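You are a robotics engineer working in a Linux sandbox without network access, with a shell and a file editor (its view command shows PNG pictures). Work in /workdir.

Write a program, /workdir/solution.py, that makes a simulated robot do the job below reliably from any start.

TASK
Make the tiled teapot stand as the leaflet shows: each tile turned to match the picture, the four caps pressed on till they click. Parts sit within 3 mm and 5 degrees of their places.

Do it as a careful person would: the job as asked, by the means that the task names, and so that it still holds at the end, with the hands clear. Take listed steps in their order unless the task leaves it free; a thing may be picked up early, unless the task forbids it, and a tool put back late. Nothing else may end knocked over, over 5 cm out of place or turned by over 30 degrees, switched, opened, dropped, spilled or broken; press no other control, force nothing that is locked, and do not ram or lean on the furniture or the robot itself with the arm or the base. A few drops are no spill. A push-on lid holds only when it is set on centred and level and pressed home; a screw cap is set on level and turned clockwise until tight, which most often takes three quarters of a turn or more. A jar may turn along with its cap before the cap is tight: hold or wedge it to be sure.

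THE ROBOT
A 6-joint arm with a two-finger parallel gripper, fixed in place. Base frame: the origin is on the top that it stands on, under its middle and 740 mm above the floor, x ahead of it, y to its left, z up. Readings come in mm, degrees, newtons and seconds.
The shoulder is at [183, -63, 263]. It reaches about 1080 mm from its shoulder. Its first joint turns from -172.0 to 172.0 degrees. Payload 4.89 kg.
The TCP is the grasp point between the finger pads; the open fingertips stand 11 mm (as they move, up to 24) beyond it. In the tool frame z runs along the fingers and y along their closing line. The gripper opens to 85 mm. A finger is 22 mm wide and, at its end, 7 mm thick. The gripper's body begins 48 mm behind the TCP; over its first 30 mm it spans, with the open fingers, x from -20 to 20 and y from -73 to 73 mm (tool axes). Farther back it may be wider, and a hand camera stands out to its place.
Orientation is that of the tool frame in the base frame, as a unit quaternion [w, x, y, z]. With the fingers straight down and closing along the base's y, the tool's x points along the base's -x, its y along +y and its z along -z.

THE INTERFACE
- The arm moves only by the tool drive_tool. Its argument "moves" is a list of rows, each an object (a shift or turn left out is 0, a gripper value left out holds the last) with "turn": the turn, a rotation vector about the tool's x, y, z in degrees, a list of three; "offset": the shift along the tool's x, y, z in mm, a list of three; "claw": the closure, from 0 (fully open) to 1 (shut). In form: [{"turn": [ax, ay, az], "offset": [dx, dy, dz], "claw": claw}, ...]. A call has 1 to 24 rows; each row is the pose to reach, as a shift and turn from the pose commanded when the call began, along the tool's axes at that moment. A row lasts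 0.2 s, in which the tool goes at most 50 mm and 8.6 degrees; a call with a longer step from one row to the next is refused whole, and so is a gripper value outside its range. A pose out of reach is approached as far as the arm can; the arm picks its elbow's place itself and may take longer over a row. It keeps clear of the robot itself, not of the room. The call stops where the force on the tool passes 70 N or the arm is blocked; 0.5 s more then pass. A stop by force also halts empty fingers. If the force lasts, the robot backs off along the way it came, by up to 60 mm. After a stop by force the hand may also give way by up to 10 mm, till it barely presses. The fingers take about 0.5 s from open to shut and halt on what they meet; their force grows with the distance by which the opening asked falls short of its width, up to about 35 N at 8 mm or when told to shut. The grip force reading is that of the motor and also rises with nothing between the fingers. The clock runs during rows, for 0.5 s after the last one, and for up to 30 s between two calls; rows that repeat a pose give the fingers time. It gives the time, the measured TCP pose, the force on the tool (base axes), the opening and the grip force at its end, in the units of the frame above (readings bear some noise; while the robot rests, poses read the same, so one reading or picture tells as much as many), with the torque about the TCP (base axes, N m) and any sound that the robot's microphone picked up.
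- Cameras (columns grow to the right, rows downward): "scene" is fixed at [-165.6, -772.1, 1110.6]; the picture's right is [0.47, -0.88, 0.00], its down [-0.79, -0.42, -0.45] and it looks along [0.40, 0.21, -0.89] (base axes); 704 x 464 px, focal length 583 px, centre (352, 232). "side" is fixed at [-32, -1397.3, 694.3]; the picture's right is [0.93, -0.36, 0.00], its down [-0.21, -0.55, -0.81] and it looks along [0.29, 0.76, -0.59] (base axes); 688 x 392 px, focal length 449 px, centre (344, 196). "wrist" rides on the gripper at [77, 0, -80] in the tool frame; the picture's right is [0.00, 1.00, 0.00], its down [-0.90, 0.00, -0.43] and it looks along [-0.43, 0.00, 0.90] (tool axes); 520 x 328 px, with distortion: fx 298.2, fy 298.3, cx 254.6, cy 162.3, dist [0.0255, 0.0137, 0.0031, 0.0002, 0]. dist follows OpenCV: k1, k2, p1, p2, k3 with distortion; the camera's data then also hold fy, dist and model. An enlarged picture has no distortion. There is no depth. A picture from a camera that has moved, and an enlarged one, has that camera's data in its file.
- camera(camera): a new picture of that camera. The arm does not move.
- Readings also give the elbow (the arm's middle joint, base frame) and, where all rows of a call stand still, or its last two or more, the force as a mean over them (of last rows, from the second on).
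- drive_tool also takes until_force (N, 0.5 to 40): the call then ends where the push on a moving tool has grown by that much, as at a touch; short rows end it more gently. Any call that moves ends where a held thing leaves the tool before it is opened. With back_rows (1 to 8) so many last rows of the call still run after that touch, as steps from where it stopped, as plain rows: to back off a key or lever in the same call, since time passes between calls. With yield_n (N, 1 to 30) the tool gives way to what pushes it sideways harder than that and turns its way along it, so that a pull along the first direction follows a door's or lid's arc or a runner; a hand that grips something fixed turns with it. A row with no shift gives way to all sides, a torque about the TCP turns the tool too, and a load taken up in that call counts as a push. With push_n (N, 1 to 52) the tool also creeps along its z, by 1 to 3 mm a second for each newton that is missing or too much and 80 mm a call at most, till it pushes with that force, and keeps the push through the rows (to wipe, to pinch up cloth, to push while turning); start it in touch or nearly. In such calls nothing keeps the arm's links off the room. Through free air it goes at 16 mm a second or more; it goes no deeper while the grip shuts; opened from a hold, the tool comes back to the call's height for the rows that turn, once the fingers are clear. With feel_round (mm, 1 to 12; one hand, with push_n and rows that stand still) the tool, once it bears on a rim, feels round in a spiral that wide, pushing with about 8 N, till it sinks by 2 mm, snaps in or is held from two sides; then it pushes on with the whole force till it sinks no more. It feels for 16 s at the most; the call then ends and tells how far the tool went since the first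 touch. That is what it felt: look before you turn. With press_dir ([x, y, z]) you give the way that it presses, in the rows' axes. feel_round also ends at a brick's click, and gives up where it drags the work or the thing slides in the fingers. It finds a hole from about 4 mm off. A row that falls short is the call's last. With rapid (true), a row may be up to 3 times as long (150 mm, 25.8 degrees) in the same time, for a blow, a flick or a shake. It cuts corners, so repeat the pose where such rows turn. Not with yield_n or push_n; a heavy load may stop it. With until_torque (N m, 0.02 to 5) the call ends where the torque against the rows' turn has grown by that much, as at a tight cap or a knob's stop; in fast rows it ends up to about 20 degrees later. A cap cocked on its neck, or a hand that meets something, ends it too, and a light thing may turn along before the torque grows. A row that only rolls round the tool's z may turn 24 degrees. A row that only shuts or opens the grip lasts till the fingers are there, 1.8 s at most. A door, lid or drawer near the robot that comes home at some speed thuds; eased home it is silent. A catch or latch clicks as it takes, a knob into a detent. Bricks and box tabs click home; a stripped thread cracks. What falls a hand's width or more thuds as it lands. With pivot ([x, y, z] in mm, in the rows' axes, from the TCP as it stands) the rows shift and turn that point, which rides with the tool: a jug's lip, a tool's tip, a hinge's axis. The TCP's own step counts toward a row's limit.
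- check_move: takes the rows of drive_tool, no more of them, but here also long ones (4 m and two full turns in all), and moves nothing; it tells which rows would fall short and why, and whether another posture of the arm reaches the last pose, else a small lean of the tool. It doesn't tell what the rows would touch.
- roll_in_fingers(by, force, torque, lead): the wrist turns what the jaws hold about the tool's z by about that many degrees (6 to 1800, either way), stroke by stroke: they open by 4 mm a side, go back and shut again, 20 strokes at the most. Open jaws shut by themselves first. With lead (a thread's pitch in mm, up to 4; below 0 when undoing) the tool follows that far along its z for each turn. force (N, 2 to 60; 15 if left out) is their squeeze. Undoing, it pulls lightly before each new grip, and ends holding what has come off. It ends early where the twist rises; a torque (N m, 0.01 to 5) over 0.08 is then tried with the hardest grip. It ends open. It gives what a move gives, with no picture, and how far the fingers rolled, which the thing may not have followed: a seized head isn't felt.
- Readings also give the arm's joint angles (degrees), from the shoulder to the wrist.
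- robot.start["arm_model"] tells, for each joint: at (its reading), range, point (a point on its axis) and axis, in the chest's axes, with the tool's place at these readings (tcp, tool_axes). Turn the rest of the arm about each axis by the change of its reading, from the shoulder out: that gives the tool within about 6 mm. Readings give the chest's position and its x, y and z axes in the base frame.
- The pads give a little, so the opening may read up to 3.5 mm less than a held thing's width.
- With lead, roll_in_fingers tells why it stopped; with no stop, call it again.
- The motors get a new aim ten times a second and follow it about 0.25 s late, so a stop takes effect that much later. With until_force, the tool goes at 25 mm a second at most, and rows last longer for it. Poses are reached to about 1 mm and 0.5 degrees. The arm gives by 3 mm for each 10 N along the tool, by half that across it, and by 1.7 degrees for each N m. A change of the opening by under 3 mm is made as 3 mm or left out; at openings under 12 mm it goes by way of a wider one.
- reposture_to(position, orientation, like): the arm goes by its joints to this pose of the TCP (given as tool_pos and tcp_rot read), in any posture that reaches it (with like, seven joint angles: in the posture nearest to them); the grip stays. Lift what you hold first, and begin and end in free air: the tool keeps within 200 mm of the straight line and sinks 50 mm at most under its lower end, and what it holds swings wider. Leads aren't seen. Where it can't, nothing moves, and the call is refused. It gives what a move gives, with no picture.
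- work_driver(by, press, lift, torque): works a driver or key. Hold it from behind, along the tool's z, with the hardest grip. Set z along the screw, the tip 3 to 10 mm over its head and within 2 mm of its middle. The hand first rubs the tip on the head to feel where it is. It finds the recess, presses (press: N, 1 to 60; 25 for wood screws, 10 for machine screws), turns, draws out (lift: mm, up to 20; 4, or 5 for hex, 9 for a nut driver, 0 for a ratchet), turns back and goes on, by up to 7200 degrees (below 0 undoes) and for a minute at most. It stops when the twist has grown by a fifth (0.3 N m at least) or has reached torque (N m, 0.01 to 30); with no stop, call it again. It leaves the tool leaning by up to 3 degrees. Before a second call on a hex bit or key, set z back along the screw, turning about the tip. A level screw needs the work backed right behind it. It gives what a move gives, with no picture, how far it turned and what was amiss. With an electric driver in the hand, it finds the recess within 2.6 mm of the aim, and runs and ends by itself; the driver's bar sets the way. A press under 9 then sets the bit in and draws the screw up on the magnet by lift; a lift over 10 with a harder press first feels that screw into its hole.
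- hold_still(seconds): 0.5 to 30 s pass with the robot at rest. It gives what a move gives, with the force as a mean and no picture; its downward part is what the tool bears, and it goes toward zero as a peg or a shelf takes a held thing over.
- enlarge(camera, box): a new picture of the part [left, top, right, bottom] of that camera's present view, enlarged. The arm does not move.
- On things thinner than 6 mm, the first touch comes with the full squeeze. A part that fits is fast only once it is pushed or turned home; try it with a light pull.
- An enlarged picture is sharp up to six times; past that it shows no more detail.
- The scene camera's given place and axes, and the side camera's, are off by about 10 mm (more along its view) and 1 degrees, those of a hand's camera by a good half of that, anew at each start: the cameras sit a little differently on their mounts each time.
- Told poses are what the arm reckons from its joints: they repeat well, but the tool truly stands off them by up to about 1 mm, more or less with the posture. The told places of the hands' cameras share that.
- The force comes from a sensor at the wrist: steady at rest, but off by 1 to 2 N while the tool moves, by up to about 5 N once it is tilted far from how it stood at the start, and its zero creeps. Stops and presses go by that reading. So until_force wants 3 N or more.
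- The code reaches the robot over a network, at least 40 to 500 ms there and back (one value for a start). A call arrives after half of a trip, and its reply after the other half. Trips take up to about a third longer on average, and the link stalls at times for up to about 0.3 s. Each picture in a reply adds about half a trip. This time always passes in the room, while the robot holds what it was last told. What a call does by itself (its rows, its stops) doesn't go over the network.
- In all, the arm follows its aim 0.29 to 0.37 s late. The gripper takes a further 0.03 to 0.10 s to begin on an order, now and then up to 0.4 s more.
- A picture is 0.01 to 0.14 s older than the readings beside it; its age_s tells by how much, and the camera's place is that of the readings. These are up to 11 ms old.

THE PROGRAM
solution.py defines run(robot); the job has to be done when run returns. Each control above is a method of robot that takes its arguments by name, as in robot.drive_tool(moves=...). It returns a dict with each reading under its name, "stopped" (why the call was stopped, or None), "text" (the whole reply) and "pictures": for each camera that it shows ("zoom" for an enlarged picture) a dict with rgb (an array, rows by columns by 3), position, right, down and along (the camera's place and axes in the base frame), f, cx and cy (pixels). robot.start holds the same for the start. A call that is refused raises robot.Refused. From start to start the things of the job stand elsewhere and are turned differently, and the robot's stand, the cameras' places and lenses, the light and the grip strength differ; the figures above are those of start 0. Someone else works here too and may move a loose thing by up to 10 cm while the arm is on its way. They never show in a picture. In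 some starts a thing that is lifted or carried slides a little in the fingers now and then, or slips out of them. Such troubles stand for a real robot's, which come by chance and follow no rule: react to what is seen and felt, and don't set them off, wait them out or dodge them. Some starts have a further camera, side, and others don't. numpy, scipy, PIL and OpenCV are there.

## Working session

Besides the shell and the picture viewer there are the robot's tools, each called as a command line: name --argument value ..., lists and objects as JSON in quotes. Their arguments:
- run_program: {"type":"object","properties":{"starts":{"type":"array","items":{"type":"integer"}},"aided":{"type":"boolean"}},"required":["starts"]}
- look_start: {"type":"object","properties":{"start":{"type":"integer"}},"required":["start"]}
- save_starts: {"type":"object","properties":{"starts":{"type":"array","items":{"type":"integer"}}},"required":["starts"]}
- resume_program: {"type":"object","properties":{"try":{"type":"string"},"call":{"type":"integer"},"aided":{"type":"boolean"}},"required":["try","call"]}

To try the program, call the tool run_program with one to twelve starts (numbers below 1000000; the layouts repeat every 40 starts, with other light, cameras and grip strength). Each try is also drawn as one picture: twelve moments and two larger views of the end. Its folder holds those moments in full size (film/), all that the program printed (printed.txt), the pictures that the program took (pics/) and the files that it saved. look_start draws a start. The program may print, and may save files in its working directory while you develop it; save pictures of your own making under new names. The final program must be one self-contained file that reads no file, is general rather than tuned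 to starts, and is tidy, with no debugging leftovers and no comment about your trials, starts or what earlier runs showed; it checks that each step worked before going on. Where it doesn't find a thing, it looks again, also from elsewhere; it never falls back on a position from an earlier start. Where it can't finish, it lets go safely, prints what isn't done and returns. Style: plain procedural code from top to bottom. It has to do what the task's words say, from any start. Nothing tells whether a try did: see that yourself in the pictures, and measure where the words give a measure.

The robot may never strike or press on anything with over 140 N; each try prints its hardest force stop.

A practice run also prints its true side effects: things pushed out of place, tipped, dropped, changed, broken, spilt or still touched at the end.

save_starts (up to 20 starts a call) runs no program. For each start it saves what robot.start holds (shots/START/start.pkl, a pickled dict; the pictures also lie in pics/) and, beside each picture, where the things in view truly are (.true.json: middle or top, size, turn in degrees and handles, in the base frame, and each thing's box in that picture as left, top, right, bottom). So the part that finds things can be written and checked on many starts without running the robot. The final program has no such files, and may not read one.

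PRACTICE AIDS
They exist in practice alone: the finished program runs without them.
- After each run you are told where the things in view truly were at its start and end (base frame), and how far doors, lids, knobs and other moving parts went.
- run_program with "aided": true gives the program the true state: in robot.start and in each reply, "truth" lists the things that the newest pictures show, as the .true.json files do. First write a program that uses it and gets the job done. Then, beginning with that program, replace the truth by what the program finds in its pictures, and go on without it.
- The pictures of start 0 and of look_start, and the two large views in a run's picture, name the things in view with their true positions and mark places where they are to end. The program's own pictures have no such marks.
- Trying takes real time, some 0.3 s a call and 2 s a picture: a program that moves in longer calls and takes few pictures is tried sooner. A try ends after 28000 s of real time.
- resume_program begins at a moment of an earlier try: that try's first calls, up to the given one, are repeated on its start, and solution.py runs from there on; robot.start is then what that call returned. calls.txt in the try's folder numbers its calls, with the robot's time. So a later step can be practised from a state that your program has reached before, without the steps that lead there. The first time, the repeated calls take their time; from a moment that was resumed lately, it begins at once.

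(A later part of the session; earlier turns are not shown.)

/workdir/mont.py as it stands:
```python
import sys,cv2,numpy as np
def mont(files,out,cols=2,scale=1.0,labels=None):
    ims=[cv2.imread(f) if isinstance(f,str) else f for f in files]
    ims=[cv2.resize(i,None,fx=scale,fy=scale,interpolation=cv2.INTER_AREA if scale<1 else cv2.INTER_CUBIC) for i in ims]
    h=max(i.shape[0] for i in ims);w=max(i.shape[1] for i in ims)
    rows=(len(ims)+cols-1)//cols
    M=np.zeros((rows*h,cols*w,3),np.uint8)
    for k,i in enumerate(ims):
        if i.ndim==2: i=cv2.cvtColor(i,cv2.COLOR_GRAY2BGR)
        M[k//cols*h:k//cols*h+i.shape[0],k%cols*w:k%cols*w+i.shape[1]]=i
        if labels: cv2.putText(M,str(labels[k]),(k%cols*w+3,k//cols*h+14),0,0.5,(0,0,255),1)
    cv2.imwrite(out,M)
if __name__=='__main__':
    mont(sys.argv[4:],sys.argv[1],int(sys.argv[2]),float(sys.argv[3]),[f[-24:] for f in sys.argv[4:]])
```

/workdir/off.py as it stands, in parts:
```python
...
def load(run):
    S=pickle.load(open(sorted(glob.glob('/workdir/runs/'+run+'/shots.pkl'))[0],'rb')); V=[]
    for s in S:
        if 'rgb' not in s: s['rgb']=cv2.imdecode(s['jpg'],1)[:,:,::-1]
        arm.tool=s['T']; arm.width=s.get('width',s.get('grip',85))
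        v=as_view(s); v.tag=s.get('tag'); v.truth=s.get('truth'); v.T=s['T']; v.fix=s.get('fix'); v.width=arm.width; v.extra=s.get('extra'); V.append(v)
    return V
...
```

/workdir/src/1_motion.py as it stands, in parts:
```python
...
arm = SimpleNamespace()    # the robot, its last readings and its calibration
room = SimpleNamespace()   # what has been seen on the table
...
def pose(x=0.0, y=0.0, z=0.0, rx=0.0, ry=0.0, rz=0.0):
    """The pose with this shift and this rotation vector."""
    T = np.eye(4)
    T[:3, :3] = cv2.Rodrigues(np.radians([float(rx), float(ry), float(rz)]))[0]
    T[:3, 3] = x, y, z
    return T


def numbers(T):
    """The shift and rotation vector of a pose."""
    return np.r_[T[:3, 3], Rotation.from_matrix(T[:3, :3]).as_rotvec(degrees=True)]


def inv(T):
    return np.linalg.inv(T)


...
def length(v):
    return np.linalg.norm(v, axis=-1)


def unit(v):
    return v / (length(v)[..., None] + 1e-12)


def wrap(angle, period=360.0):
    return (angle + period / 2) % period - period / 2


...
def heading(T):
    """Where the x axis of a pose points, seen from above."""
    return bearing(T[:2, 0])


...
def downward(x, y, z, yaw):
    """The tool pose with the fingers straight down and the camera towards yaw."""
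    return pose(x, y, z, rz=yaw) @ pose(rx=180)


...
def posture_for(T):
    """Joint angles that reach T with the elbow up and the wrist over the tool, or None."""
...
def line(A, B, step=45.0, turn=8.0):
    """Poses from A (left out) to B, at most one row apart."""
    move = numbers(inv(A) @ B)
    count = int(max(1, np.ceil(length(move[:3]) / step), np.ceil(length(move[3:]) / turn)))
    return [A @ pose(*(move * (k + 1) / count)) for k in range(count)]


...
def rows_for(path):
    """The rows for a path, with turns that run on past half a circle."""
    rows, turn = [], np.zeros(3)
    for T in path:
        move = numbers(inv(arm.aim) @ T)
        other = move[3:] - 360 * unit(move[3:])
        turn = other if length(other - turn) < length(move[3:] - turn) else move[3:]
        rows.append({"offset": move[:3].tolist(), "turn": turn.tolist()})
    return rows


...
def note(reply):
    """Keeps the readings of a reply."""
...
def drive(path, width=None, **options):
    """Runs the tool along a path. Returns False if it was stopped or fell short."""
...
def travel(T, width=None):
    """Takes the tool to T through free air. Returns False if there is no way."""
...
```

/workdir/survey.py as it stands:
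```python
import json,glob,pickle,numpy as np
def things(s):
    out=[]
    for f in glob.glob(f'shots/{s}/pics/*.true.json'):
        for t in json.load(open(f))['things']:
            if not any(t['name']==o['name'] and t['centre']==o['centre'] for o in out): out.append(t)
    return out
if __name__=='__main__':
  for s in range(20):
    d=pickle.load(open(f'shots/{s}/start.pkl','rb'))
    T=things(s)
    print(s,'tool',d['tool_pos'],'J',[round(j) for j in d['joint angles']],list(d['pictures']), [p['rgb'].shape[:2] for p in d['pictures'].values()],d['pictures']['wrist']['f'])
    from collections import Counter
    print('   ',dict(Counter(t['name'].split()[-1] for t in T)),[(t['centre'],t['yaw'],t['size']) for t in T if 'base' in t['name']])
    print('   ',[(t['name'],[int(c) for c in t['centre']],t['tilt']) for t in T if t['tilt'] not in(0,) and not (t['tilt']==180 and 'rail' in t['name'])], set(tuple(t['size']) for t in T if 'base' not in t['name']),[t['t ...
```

View /workdir/tmp/a.png

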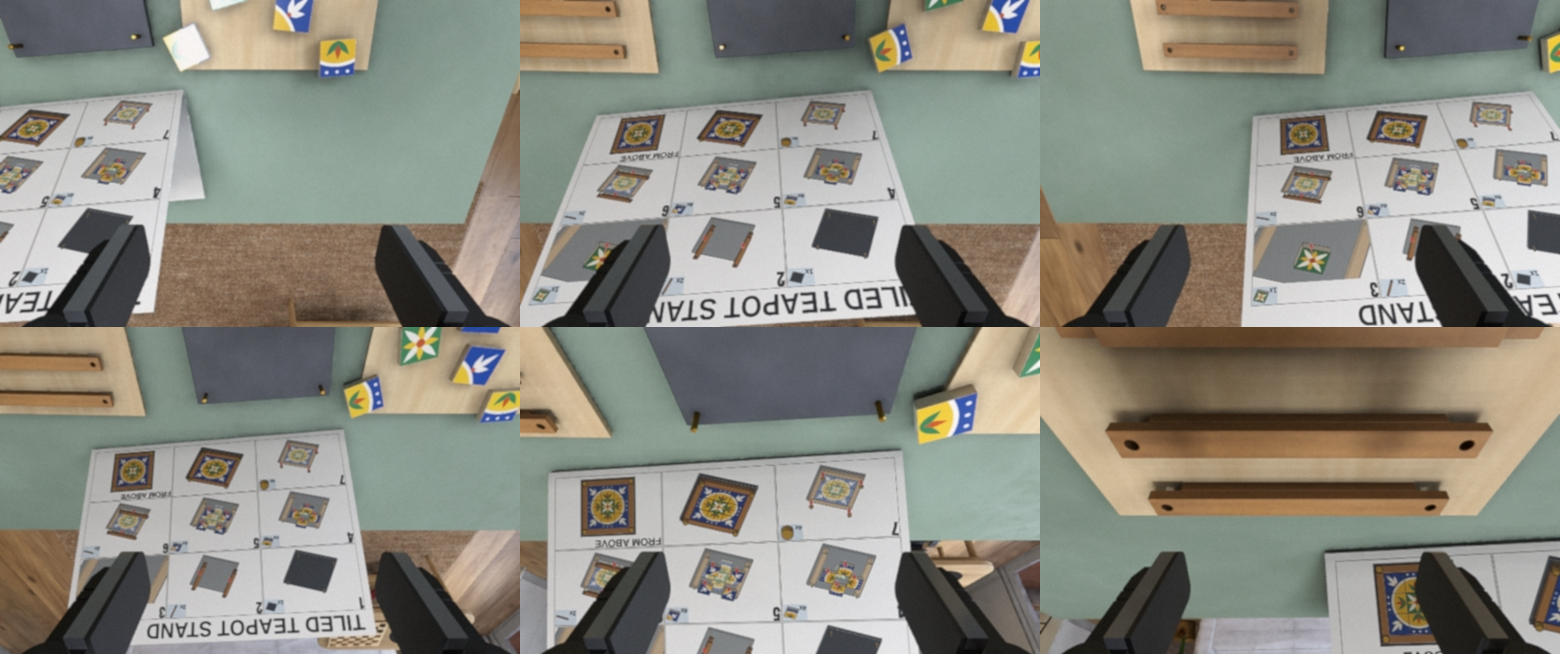

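```bash
cd /workdir && cat > tmp/q.py <<'E'
def run(robot):
    arm.robot = robot; start = robot.start
    arm.model = {k: np.array(v, float) for k, v in start["arm_model"].items()}; arm.chest = start["chest position"]
    note(start); arm.aim = arm.tool; room.leaflet = None
    T0 = downward(100, -600, 200, 30); travel(T0)
    rng = np.random.default_rng(0); out = []
    def rec(tag): out.append((tag, arm.aim, arm.tool, arm.angles))
    for k in range(25):
        T = pose(*rng.uniform(-4, 4, 3)) @ T0; drive([T, T, T]); rec("shift")
    for k in range(15):
        T = pose(*rng.uniform(-4, 4, 3)) @ T0; drive([pose(z=12) @ T, pose(z=6) @ T, T, T, T]); rec("vert")
    for k in range(15):
        T = pose(*rng.uniform(-15, 15, 3)) @ T0 @ pose(rz=rng.uniform(-3, 3)); drive([T, T, T]); rec("rot")
    for k in range(15):
        T = T0; drive([pose(*rng.uniform(-5, 5, 3)) @ T @ pose(rz=rng.uniform(-3, 3)), T, T, T]); rec("wiggle")
    for k in range(15):
        T = pose(0.2 * k) @ T0; drive([T, T]); rec("creep")
    pickle.dump(out, open("q.pkl", "wb"))
    for box in ([100, 50, 300, 250], [100, 0, 200, 328]): print(robot.enlarge(camera="wrist", box=box)["pictures"]["zoom"]["rgb"].shape)
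E
cat src/1_motion.py src/dev.py tmp/q.py > solution.py
```

```text
(no output)
```

run_program --starts '[1]' --aided true

```text
start 1: the program ran to its end; ended at 127 s after 89 calls; force stops 0; side effects: none; picture: runs/009_start1/film.png
truly, at the start (base frame, mm): slate base middle [347.0, -564.0, 18.0], turned -105.0 degrees; flower tile middle [296.0, -376.0, 16.0], turned 95.0 degrees; border tile middle [220.0, -174.0, 16.0], turned -2.0 degrees; corner tile middle [461.0, -243.0, 13.0], turned 117.0 degrees; border tile middle [313.0, -222.0, 16.0], turned -107.0 degrees; corner tile middle [220.0, -260.0, 16.0], turned 2.0 degrees; border tile middle [395.0, -377.0, 16.0], turned -11.0 degrees; corner tile middle [299.0, -290.0, 16.0], turned 4.0 degrees; border tile middle [421.0, -125.0, 15.0], turned -121.0 degrees; corner tile middle [220.0, -346.0, 16.0], turned -178.0 degrees; frame rail middle [273.0, -858.0, 16.0], turned -85.0 degrees; frame rail middle [341.0, -807.0, 16.0], turned 98.0 degrees; frame rail middle [382.0, -850.0, 16.0], turned -85.0 degrees; frame rail middle [434.0, -846.0, 16.0], turned -85.0 degrees; corner cap middle [185.0, -768.0, 15.0], turned -153.0 degrees; corner cap middle [191.0, -908.0, 15.0], turned 123.0 degrees
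truly, at the end (base frame, mm): slate base middle [347.0, -564.0, 18.0], turned -105.0 degrees; flower tile middle [296.0, -376.0, 16.0], turned 95.0 degrees; border tile middle [220.0, -174.0, 16.0], turned -2.0 degrees; corner tile middle [461.0, -243.0, 13.0], turned 117.0 degrees; border tile middle [313.0, -222.0, 16.0], turned -107.0 degrees; corner tile middle [220.0, -260.0, 16.0], turned 2.0 degrees; border tile middle [395.0, -377.0, 16.0], turned -11.0 degrees; corner tile middle [299.0, -290.0, 16.0], turned 4.0 degrees; border tile middle [421.0, -125.0, 15.0], turned -121.0 degrees; corner tile middle [220.0, -346.0, 16.0], turned -178.0 degrees; frame rail middle [273.0, -858.0, 16.0], turned -85.0 degrees; frame rail middle [341.0, -807.0, 16.0], turned 98.0 degrees; frame rail middle [382.0, -850.0, 16.0], turned -85.0 degrees; frame rail middle [434.0, -846.0, 16.0], turned -85.0 degrees; corner cap middle [185.0, -768.0, 15.0], turned -153.0 degrees; corner cap middle [191.0, -908.0, 15.0], turned 123.0 degrees
(327, 520, 3)
(327, 520, 3)
```

```bash
cd /workdir && cat > tmp/t7.py <<'E'
from off import *
Q=pickle.load(open('runs/009_start1/q.pkl','rb')); T0=downward(100,-600,200,30); prev=T0
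np.set_printoptions(precision=1)
for tag,A,T,J in Q:
    print(tag,'aim',A[:3,3]-T0[:3,3],'got',T[:3,3]-T0[:3,3],'err',T[:3,3]-A[:3,3],'yaw %.2f %.2f'%(heading(A)-30,heading(T)-30),numbers(inv(A)@T)[3:5])
E
python tmp/t7.py
```

```text
shift aim [ 1.1 -1.8 -3.7] got [ 0.7 -1.8 -3.4] err [-0.4  0.   0.3] yaw -0.00 -0.09 [-0.1 -0.3]
shift aim [-3.9  2.5  3.3] got [-4.2  2.8  3.6] err [-0.3  0.3  0.3] yaw -0.00 -0.09 [-0.1 -0.3]
shift aim [0.9 1.8 0.3] got [0.8 1.8 0.3] err [-0.1 -0.  -0. ] yaw -0.00 -0.09 [-0.1 -0.3]
shift aim [ 3.5  2.5 -4. ] got [ 3.5  2.3 -4.2] err [ 0.  -0.2 -0.2] yaw -0.00 -0.09 [-0.1 -0.3]
shift aim [ 2.9 -3.7  1.8] got [ 2.9 -3.7  1.8] err [ 0.  0. -0.] yaw -0.00 -0.09 [-0.1 -0.3]
shift aim [-2.6  2.9  0.3] got [-2.2  3.2  0.6] err [0.4 0.3 0.3] yaw -0.00 -0.09 [-0.1 -0.3]
shift aim [-1.6 -0.6 -3.8] got [-2.1 -0.2 -3.8] err [-0.5  0.4 -0. ] yaw -0.00 -0.09 [-0.1 -0.3]
shift aim [-3.   1.4  1.2] got [-3.4  1.8  1.5] err [-0.4  0.4  0.3] yaw -0.00 -0.09 [-0.1 -0.3]
shift aim [ 0.9 -0.9  4. ] got [ 0.6 -1.   4.5] err [-0.3 -0.1  0.5] yaw -0.00 -0.09 [-0.1 -0.3]
shift aim [3.8 1.5 1.2] got [3.8 1.4 1.5] err [-0.  -0.1  0.3] yaw -0.00 -0.09 [-0.1 -0.3]
shift aim [ 1.5 -0.9 -2.9] got [ 1.1 -0.5 -3. ] err [-0.4  0.4 -0.1] yaw -0.00 -0.09 [-0.1 -0.3]
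shift aim [ 1.8  0.2 -1.5] got [ 2.   0.2 -0.8] err [ 0.2 -0.   0.7] yaw -0.00 -0.09 [-0.1 -0.3]
shift aim [-0.1  3.1  3.5] got [-0.3  2.9  3.4] err [-0.2 -0.2 -0.1] yaw -0.00 -0.09 [-0.1 -0.3]
shift aim [-1.1  0.6 -1.4] got [-1.   0.9 -1.7] err [ 0.1  0.3 -0.3] yaw -0.00 -0.09 [-0.1 -0.3]
shift aim [ 0.8 -1.3 -0.9] got [ 0.3 -1.1 -0.7] err [-0.5  0.2  0.2] yaw -0.00 -0.09 [-0.1 -0.3]
shift aim [ 3.1 -2.2  1. ] got [ 2.9 -2.   1.3] err [-0.2  0.2  0.3] yaw -0.00 -0.09 [-0.1 -0.3]
shift aim [-3.3  2.7  2.3] got [-3.1  2.8  2.6] err [0.2 0.1 0.3] yaw -0.00 -0.09 [-0.1 -0.3]
shift aim [-2.1  3.  -3.5] got [-1.9  2.9 -3.1] err [ 0.2 -0.1  0.4] yaw -0.00 -0.09 [-0.1 -0.3]
shift aim [-1.3 -2.8 -0.4] got [-1.2 -3.1  0.2] err [ 0.1 -0.3  0.6] yaw -0.00 -0.09 [-0.1 -0.3]
shift aim [ 2.4 -2.2 -3.6] got [ 2.6 -2.2 -3.5] err [ 0.2 -0.   0.1] yaw -0.00 -0.09 [-0.1 -0.3]
shift aim [-0.8 -2.4 -3.3] got [-0.5 -2.8 -3.4] err [ 0.3 -0.4 -0.1] yaw -0.00 -0.09 [-0.1 -0.3]
shift aim [ 0.6 -1.6  1.4] got [ 0.3 -1.6  1.6] err [-0.3  0.   0.2] yaw -0.00 -0.09 [-0.1 -0.3]
shift aim [-2.4  3.5 -1.1] got [-2.4  3.5 -0.8] err [ 0.  -0.   0.3] yaw -0.00 -0.09 [-0.1 -0.3]
shift aim [-3.2  1.   3.4] got [-3.1  1.2  3.4] err [ 0.1  0.2 -0. ] yaw -0.00 -0.09 [-0.1 -0.3]
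shift aim [-0.5  3.6 -0. ] got [-0.3  3.7  0.3] err [0.2 0.1 0.3] yaw -0.00 -0.09 [-0.1 -0.3]
vert aim [-0.6  1.   4. ] got [0.  0.7 4.5] err [ 0.6 -0.3  0.5] yaw -0.00 -0.09 [-0.1 -0.3]
vert aim [ 3.6 -0.3  2.1] got [ 3.5 -0.4  2.2] err [-0.1 -0.1  0.1] yaw -0.00 -0.09 [-0.1 -0.3]
vert aim [-0.   0.2  2.3] got [0.1 0.  2.6] err [ 0.1 -0.2  0.3] yaw -0.00 -0.09 [-0.1 -0.3]
vert aim [-0.7  1.9  1.7] got [-1.   1.9  1.9] err [-0.3  0.   0.2] yaw -0.00 -0.09 [-0.1 -0.3]
vert aim [ 3.5 -3.1  1.8] got [ 3.3 -3.2  1.8] err [-0.2 -0.1 -0. ] yaw -0.00 -0.09 [-0.1 -0.3]
vert aim [ 3.4  3.7 -3.9] got [ 3.8  3.7 -3.4] err [ 0.4 -0.   0.5] yaw -0.00 -0.09 [-0.1 -0.3]
vert aim [2.9 3.8 3.7] got [2.8 3.3 3.6] err [-0.1 -0.5 -0.1] yaw -0.00 -0.09 [-0.1 -0.3]
vert aim [-2.8  3.8  3.1] got [-2.7  3.6  2.9] err [ 0.1 -0.2 -0.2] yaw -0.00 -0.09 [-0.1 -0.3]
vert aim [ 2.6 -0.2 -2.1] got [ 2.3 -0.5 -1.9] err [-0.3 -0.3  0.2] yaw -0.00 -0.09 [-0.1 -0.3]
vert aim [ 2.4  3.4 -1.9] got [ 2.2  3.3 -2. ] err [-0.2 -0.1 -0.1] yaw -0.00 -0.09 [-0.1 -0.3]
vert aim [ 0.3 -0.5  3.4] got [ 0.5 -0.6  3.3] err [ 0.2 -0.1 -0.1] yaw -0.00 -0.09 [-0.1 -0.3]
vert aim [-3.7  1.9  0.9] got [-3.8  1.7  1. ] err [-0.1 -0.2  0.1] yaw -0.00 -0.09 [-0.1 -0.3]
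vert aim [-3.8  1.8 -3.9] got [-3.9  1.4 -3.6] err [-0.1 -0.4  0.3] yaw -0.00 -0.09 [-0.1 -0.3]
vert aim [2.1 0.1 3.4] got [2.1 0.  3.9] err [ 0.  -0.1  0.5] yaw -0.00 -0.09 [-0.1 -0.3]
vert aim [-3.5  2.7 -3.5] got [-3.5  2.7 -3. ] err [-0.  -0.   0.5] yaw -0.00 -0.09 [-0.1 -0.3]
rot aim [-4.7 -2.1 14. ] got [-4.5 -2.6 14.3] err [ 0.2 -0.5  0.3] yaw -0.37 -0.09 [-0.1 -0.3]
rot aim [-7.2 -7.7 11.6] got [-7.2 -8.1 11.7] err [ 0.  -0.4  0.1] yaw 1.64 1.43 [-0.2 -0.3]
rot aim [-11.3  -6.4   2.6] got [-10.8  -6.2   2.6] err [0.5 0.2 0. ] yaw -0.32 -0.45 [-0.1 -0.1]
rot aim [ 9.3  1.8 -6.3] got [ 9.3  2.  -6.6] err [ 0.   0.2 -0.3] yaw 0.52 0.74 [-0.1 -0.1]
rot aim [ 9.5  3.8 13.8] got [ 9.   3.4 13.7] err [-0.5 -0.4 -0.1] yaw 0.78 0.74 [-0.1 -0.1]
rot aim [ 1.6  2.8 10.4] got [ 1.8  2.6 10.4] err [ 0.2 -0.2 -0. ] yaw 2.13 2.27 [-0.1 -0.1]
rot aim [ -2.8  12.3 -13.7] got [ -2.4  12.1 -13.7] err [ 0.4 -0.2  0. ] yaw -1.94 -1.87 [-0.1 -0.3]
rot aim [ -2.5   9.9 -14.7] got [ -3.    9.8 -14.5] err [-0.5 -0.1  0.2] yaw 0.81 0.85 [-0.  -0.3]
rot aim [-12.6   4.6  -6.8] got [-12.9   4.3  -6.6] err [-0.3 -0.3  0.2] yaw -1.22 -1.18 [-0.1 -0.3]
rot aim [ 13.3 -11.2  10.9] got [ 12.7 -10.8  10.6] err [-0.6  0.4 -0.3] yaw 2.64 2.52 [-0.1 -0.1]
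rot aim [-3.6 -2.1 -0.3] got [-3.3 -2.  -0.4] err [ 0.3  0.1 -0.1] yaw -2.86 -2.82 [-0.1 -0.1]
rot aim [ 8.3 -5.7 -6.9] got [ 8.1 -5.4 -6.9] err [-0.2  0.3  0. ] yaw -2.18 -2.34 [ 0.  -0.1]
rot aim [11.4  0.3 -4.7] got [11.2  0.  -5. ] err [-0.2 -0.3 -0.3] yaw -2.97 -2.82 [-0.1 -0.1]
rot aim [-5.5 -9.5 11.4] got [-5.5 -9.5 11.6] err [0.  0.  0.2] yaw -1.87 -1.76 [ 0.  -0.1]
rot aim [ 5.  13.8 12.8] got [ 5.2 13.6 12.4] err [ 0.2 -0.2 -0.4] yaw -1.49 -1.29 [ 0.  -0.1]
wiggle aim [0. 0. 0.] got [ 0.  -0.3 -0.2] err [ 0.  -0.3 -0.2] yaw -0.00 0.13 [0.1 0. ]
wiggle aim [0. 0. 0.] got [ 0.2 -0.2 -0.2] err [ 0.2 -0.2 -0.2] yaw -0.00 -0.57 [ 0.1 -0.1]
wiggle aim [0. 0. 0.] got [ 0.2 -0.1 -0.3] err [ 0.2 -0.1 -0.3] yaw -0.00 -0.57 [0.1 0. ]
wiggle aim [0. 0. 0.] got [ 0.  -0.3  0.3] err [ 0.  -0.3  0.3] yaw -0.00 -1.04 [0.1 0. ]
wiggle aim [0. 0. 0.] got [ 0.3 -0.4 -0.1] err [ 0.3 -0.4 -0.1] yaw -0.00 -1.62 [ 0.1 -0.1]
wiggle aim [0. 0. 0.] got [-0.1 -0.5 -0.3] err [-0.1 -0.5 -0.3] yaw -0.00 -1.62 [ 0.1 -0.1]
wiggle aim [0. 0. 0.] got [ 0.2 -0.1 -0.1] err [ 0.2 -0.1 -0.1] yaw -0.00 -1.76 [ 0.1 -0.1]
wiggle aim [0. 0. 0.] got [ 0.2 -0.2 -0.2] err [ 0.2 -0.2 -0.2] yaw -0.00 -1.51 [ 0.1 -0.1]
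wiggle aim [0. 0. 0.] got [ 0.2  0.  -0.3] err [ 0.2  0.  -0.3] yaw -0.00 -1.51 [ 0.1 -0.1]
wiggle aim [0. 0. 0.] got [ 0.1 -0.2  0.1] err [ 0.1 -0.2  0.1] yaw -0.00 -2.23 [ 0.1 -0.1]
wiggle aim [0. 0. 0.] got [ 0.  -0.1 -0.5] err [ 0.  -0.1 -0.5] yaw -0.00 -2.23 [ 0.1 -0.1]
wiggle aim [0. 0. 0.] got [ 0.1  0.1 -0.6] err [ 0.1  0.1 -0.6] yaw -0.00 -2.12 [ 0.1 -0.1]
wiggle aim [0. 0. 0.] got [ 0.1  0.2 -0.2] err [ 0.1  0.2 -0.2] yaw -0.00 -2.12 [ 0.1 -0.1]
wiggle aim [0. 0. 0.] got [ 0.3  0.  -0.7] err [ 0.3  0.  -0.7] yaw -0.00 -2.59 [ 0.1 -0.1]
wiggle aim [0. 0. 0.] got [ 0.4 -0.4  0. ] err [ 0.4 -0.4  0. ] yaw -0.00 -3.29 [ 0.1 -0.1]
creep aim [0. 0. 0.] got [ 0.3 -0.4  0. ] err [ 0.3 -0.4  0. ] yaw -0.00 -3.29 [ 0.1 -0.1]
creep aim [0.2 0.  0. ] got [ 0.3 -0.4  0. ] err [ 0.1 -0.4  0. ] yaw -0.00 -3.29 [ 0.1 -0.1]
creep aim [0.4 0.  0. ] got [ 0.3 -0.4  0. ] err [-0.1 -0.4  0. ] yaw -0.00 -3.29 [ 0.1 -0.1]
creep aim [0.6 0.  0. ] got [ 0.3 -0.4  0. ] err [-0.3 -0.4  0. ] yaw -0.00 -3.29 [ 0.1 -0.1]
creep aim [0.8 0.  0. ] got [ 0.3 -0.4  0. ] err [-0.5 -0.4  0. ] yaw -0.00 -3.29 [ 0.1 -0.1]
creep aim [1. 0. 0.] got [ 0.3 -0.4  0. ] err [-0.7 -0.4  0. ] yaw -0.00 -3.29 [ 0.1 -0.1]
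creep aim [1.2 0.  0. ] got [ 1.4 -0.2  0.2] err [ 0.2 -0.2  0.2] yaw -0.00 -3.29 [ 0.1 -0.1]
creep aim [1.4 0.  0. ] got [ 1.4 -0.2  0.2] err [ 0.  -0.2  0.2] yaw -0.00 -3.29 [ 0.1 -0.1]
creep aim [1.6 0.  0. ] got [ 1.4 -0.2  0.2] err [-0.2 -0.2  0.2] yaw -0.00 -3.29 [ 0.1 -0.1]
creep aim [1.8 0.  0. ] got [ 1.4 -0.2  0.2] err [-0.4 -0.2  0.2] yaw -0.00 -3.29 [ 0.1 -0.1]
creep aim [2. 0. 0.] got [ 2.5 -0.3  0.1] err [ 0.5 -0.3  0.1] yaw -0.00 -3.29 [ 0.1 -0.1]
creep aim [2.2 0.  0. ] got [ 2.4 -0.3  0.1] err [ 0.2 -0.3  0.1] yaw -0.00 -3.29 [ 0.1 -0.1]
creep aim [2.4 0.  0. ] got [ 2.4 -0.3  0.1] err [ 0.  -0.3  0.1] yaw -0.00 -3.29 [ 0.1 -0.1]
creep aim [2.6 0.  0. ] got [ 2.4 -0.3  0.1] err [-0.2 -0.3  0.1] yaw -0.00 -3.29 [ 0.1 -0.1]
creep aim [2.8 0.  0. ] got [ 2.4 -0.3  0.1] err [-0.4 -0.3  0.1] yaw -0.00 -3.29 [ 0.1 -0.1]
```

```bash
cd /workdir && cat > tmp/t8.py <<'E'
from off import *
Q=pickle.load(open('runs/009_start1/q.pkl','rb')); T0=downward(100,-600,200,30)
for name,sel in (('shift+vert',Q[:40]),('rot',Q[40:55]),('all',Q[:56])):
    P=np.array([q[2][:3,3]-T0[:3,3] for q in sel])
    ps=np.arange(.6,1.5,.002)
    s=[abs(np.exp(2j*np.pi*P[:,2]/p).mean()) for p in ps];print(name,'z',ps[np.argmax(s)],max(s))
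    b=sorted(((abs(np.exp(2j*np.pi*(P[:,0]*np.cos(np.radians(a))+P[:,1]*np.sin(np.radians(a)))/p).mean()),a,p) for a in np.arange(0,180,.5) for p in ps[::2]),reverse=True)
    print(np.array(b[:1]),np.array([x for x in b if abs(wrap(x[1]-b[0][1],180))>10][:1]))
E
python tmp/t8.py
```

```text
shift+vert z 1.1100000000000003 0.2966510322379525
[[  0.4  123.     1.11]] [[  0.39 112.     0.74]]
rot z 1.0080000000000005 0.5227534710550333
[[  0.72 138.5    1.22]] [[  0.71 159.     0.8 ]]
all z 1.1380000000000003 0.2746843934552883
[[  0.38 121.     1.12]] [[0.36 8.   1.  ]]
```

```bash
cd /workdir && cat > tmp/t8.py <<'E'
from off import *
Q=pickle.load(open('runs/009_start1/q.pkl','rb')); T0=downward(100,-600,200,30)
A=np.array([q[1][:3,3]-T0[:3,3] for q in Q]);P=np.array([q[2][:3,3]-T0[:3,3] for q in Q])
im=np.full((600,1200,3),255,np.uint8)
for ax in range(3):
  for r,X in enumerate((A[1:,ax],np.diff(A[:,ax])/2,(A[1:,ax]-P[:-1,ax])/2)):
    cv2.line(im,(ax*400,r*200+100),(ax*400+390,r*200+100),(200,200,200))
    for k in range(-4,5): cv2.line(im,(ax*400+200+45*k,r*200+50),(ax*400+200+45*k,r*200+150),(220,220,220))
    for k in range(39): cv2.circle(im,(int(ax*400+200+45*X[k]),int(r*200+100-100*(P-A)[k+1,ax])),3,(255,0,0) if k<24 else (0,0,255),-1)
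cv2.imwrite('tmp/a.png',im)
rng=np.random.default_rng(0);K=rng.normal(size=(400000,3));K=unit(K)/rng.uniform(.7,1.4,(400000,1))
s=abs(np.exp(2j*np.pi*K@P[:40].T).mean(1));print(np.c_[K,s][np.argsort(-s)[:6]])
print(np.array([q[3] for q in Q[:6]]))
E
python tmp/t8.py
```

```text
[[-0.76 -1.06 -0.27  0.55]
 [ 0.62 -0.42  0.63  0.52]
 [ 0.63 -0.42  0.64  0.52]
 [-0.62  0.41 -0.64  0.52]
 [-0.62  0.43 -0.64  0.52]
 [-0.74 -1.07 -0.28  0.51]]
[[-98.9  22.3   0.  101.5 124.1  90.2  51.2]
 [-99.4  21.2   0.  101.9 123.4  90.2  50.7]
 [-98.9  21.6   0.  101.9 123.7  90.2  51.2]
 [-98.7  21.9   0.  102.2 124.4  90.2  51.4]
 [-98.7  22.2   0.  100.8 123.2  90.2  51.4]
 [-99.3  21.4   0.  102.1 123.8  90.2  50.8]]
```

View /workdir/tmp/a.png

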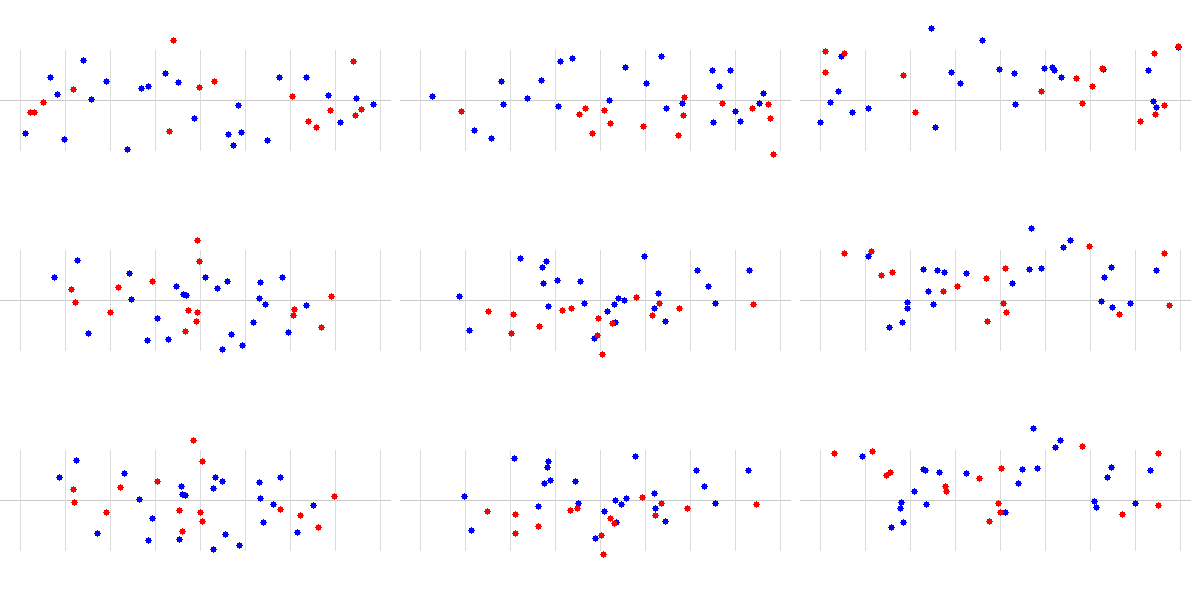

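```bash
cd /workdir && python - <<'E'
s=open('src/1_motion.py').read()
s=s.replace("""        other = move[3:] - 360 * unit(move[3:])
        turn = other if length(other - turn) < length(move[3:] - turn) else move[3:]
""","""        turn = move[3:] - 360 * unit(move[3:]) * (length(move[3:] - turn) > 180)
""")
open('src/1_motion.py','w').write(s)
E
cat > tmp/t9.py <<'E'
from off import *
from survey import things
d=pickle.load(open('shots/0/start.pkl','rb')); print(d['arm_model'])
for s in range(20):
    d=pickle.load(open(f'shots/{s}/start.pkl','rb')); arm.model={k:np.array(v,float) for k,v in d['arm_model'].items()}; arm.chest=d['chest position']
    if s==0:
      for z in (30,85,130,330):
        for lean in (0,15,30):
            ok=[r for r in range(135,1200,5) if posture_for(downward(60+r*.5,-r*.866,z,120)@pose(ry=-lean)) is not None]; print(z,lean,ok[0],ok[-1])
    R=sorted((round(length(np.array(t['centre'][:2])-[60,0])),t['name'][-4:],t['centre'][:2]) for t in things(s)); print(s,R[:2],R[-2:])
E
python tmp/t9.py
```

```text
{'at': [-117.09, 43.08, 0.0, 40.91, 83.98, 89.96, -117.07], 'range': [[-170.0, 170.0], [-95.0, 112.0], [0.0, 0.0], [2.0, 164.0], [-66.0, 273.0], [-170.0, 170.0], [-175.0, 175.0]], 'point': [[60.0, 0.0, 0.0], [182.9, -62.8, 0.0], [182.9, -62.8, 0.0], [-65.9, -261.6, 310.4], [-243.5, -608.7, 351.5], [-130.4, -666.6, 351.5], [-175.8, -755.6, 251.5]], 'axis': [[0.0, 0.0, 1.0], [0.8903, -0.4553, 0.0], [0.0, 0.0, 0.0], [0.8903, -0.4553, 0.0], [-0.8903, 0.4553, 0.0], [0.4553, 0.8903, 0.0002], [0.0008, -0.0002, -1.0]], 'slides': [False, False, False, False, False, False, False], 'tcp': [-175.7, -755.6, 109.4], 'tool_axes': [[-1.0, 0.0003, -0.0008], [0.0003, 1.0, -0.0002], [0.0008, -0.0002, -1.0]]}
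30 0 270 925
30 15 330 925
30 30 370 925
85 0 255 920
85 15 325 920
85 30 380 920
130 0 220 915
130 15 310 915
130 30 380 915
330 0 135 865
330 15 200 865
330 30 255 865
0 [(236, 'tile', [220.0, -174.0]), (295, 'tile', [287.0, -189.0])] [(925, 'rail', [428.0, -849.0]), (982, 'rail', [313.0, -949.0])]
1 [(236, 'tile', [220.0, -174.0]), (305, 'tile', [220.0, -260.0])] [(917, ' cap', [191.0, -908.0]), (925, 'rail', [434.0, -846.0])]
2 [(236, 'tile', [220.0, -174.0]), (285, 'tile', [301.0, -153.0])] [(902, 'rail', [431.0, -822.0]), (940, 'rail', [333.0, -900.0])]
3 [(264, 'rail', [175.0, -238.0]), (291, 'rail', [227.0, -238.0])] [(974, 'tile', [380.0, -920.0]), (979, 'tile', [307.0, -947.0])]
4 [(236, 'tile', [220.0, -174.0]), (305, 'tile', [220.0, -260.0])] [(916, 'rail', [442.0, -832.0]), (988, ' cap', [147.0, -984.0])]
5 [(178, 'tile', [188.0, 123.0]), (196, 'tile', [127.0, 184.0])] [(600, 'rail', [648.0, -121.0]), (631, 'rail', [685.0, -84.0])]
6 [(206, 'tile', [170.0, -174.0]), (282, 'tile', [170.0, -260.0])] [(892, 'rail', [322.0, -853.0]), (908, 'rail', [374.0, -852.0])]
7 [(178, 'tile', [188.0, 123.0]), (196, 'tile', [127.0, 184.0])] [(621, 'rail', [676.0, -76.0]), (632, ' cap', [613.0, -306.0])]
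8 [(286, 'rail', [179.0, -260.0]), (311, 'rail', [231.0, -260.0])] [(980, 'tile', [380.0, -926.0]), (1000, 'tile', [309.0, -968.0])]
9 [(236, 'tile', [220.0, -174.0]), (305, 'tile', [220.0, -260.0])] [(904, 'rail', [379.0, -846.0]), (924, 'rail', [431.0, -846.0])]
10 [(202, 'tile', [220.0, -124.0]), (264, 'tile', [220.0, -210.0])] [(904, 'rail', [421.0, -829.0]), (928, 'rail', [261.0, -906.0])]
11 [(196, 'tile', [127.0, 184.0]), (208, 'tile', [233.0, 116.0])] [(595, 'rail', [643.0, -121.0]), (626, 'rail', [680.0, -84.0])]
12 [(202, 'tile', [220.0, -124.0]), (258, 'tile', [225.0, -198.0])] [(833, 'rail', [372.0, -772.0]), (854, 'rail', [424.0, -772.0])]
13 [(236, 'tile', [220.0, -174.0]), (305, 'tile', [220.0, -260.0])] [(914, 'rail', [421.0, -840.0]), (972, ' cap', [216.0, -959.0])]
14 [(236, 'tile', [220.0, -174.0]), (286, 'tile', [305.0, -148.0])] [(895, 'rail', [369.0, -840.0]), (914, 'rail', [421.0, -840.0])]
15 [(153, 'tile', [208.0, -38.0]), (231, 'tile', [269.0, -99.0])] [(859, ' cap', [672.0, -603.0]), (941, 'rail', [813.0, -564.0])]
16 [(236, 'tile', [220.0, -174.0]), (283, 'tile', [309.0, -135.0])] [(895, 'rail', [372.0, -839.0]), (915, 'rail', [424.0, -840.0])]
17 [(226, 'tile', [120.0, 218.0]), (255, 'tile', [57.0, 255.0])] [(527, ' cap', [522.0, -253.0]), (556, 'rail', [616.0, -5.0])]
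18 [(248, 'tile', [222.0, -188.0]), (284, 'tile', [309.0, -136.0])] [(915, 'rail', [395.0, -851.0]), (936, 'rail', [447.0, -852.0])]
19 [(236, 'tile', [220.0, -174.0]), (300, 'tile', [313.0, -161.0])] [(914, 'rail', [421.0, -840.0]), (973, ' cap', [178.0, -966.0])]
```

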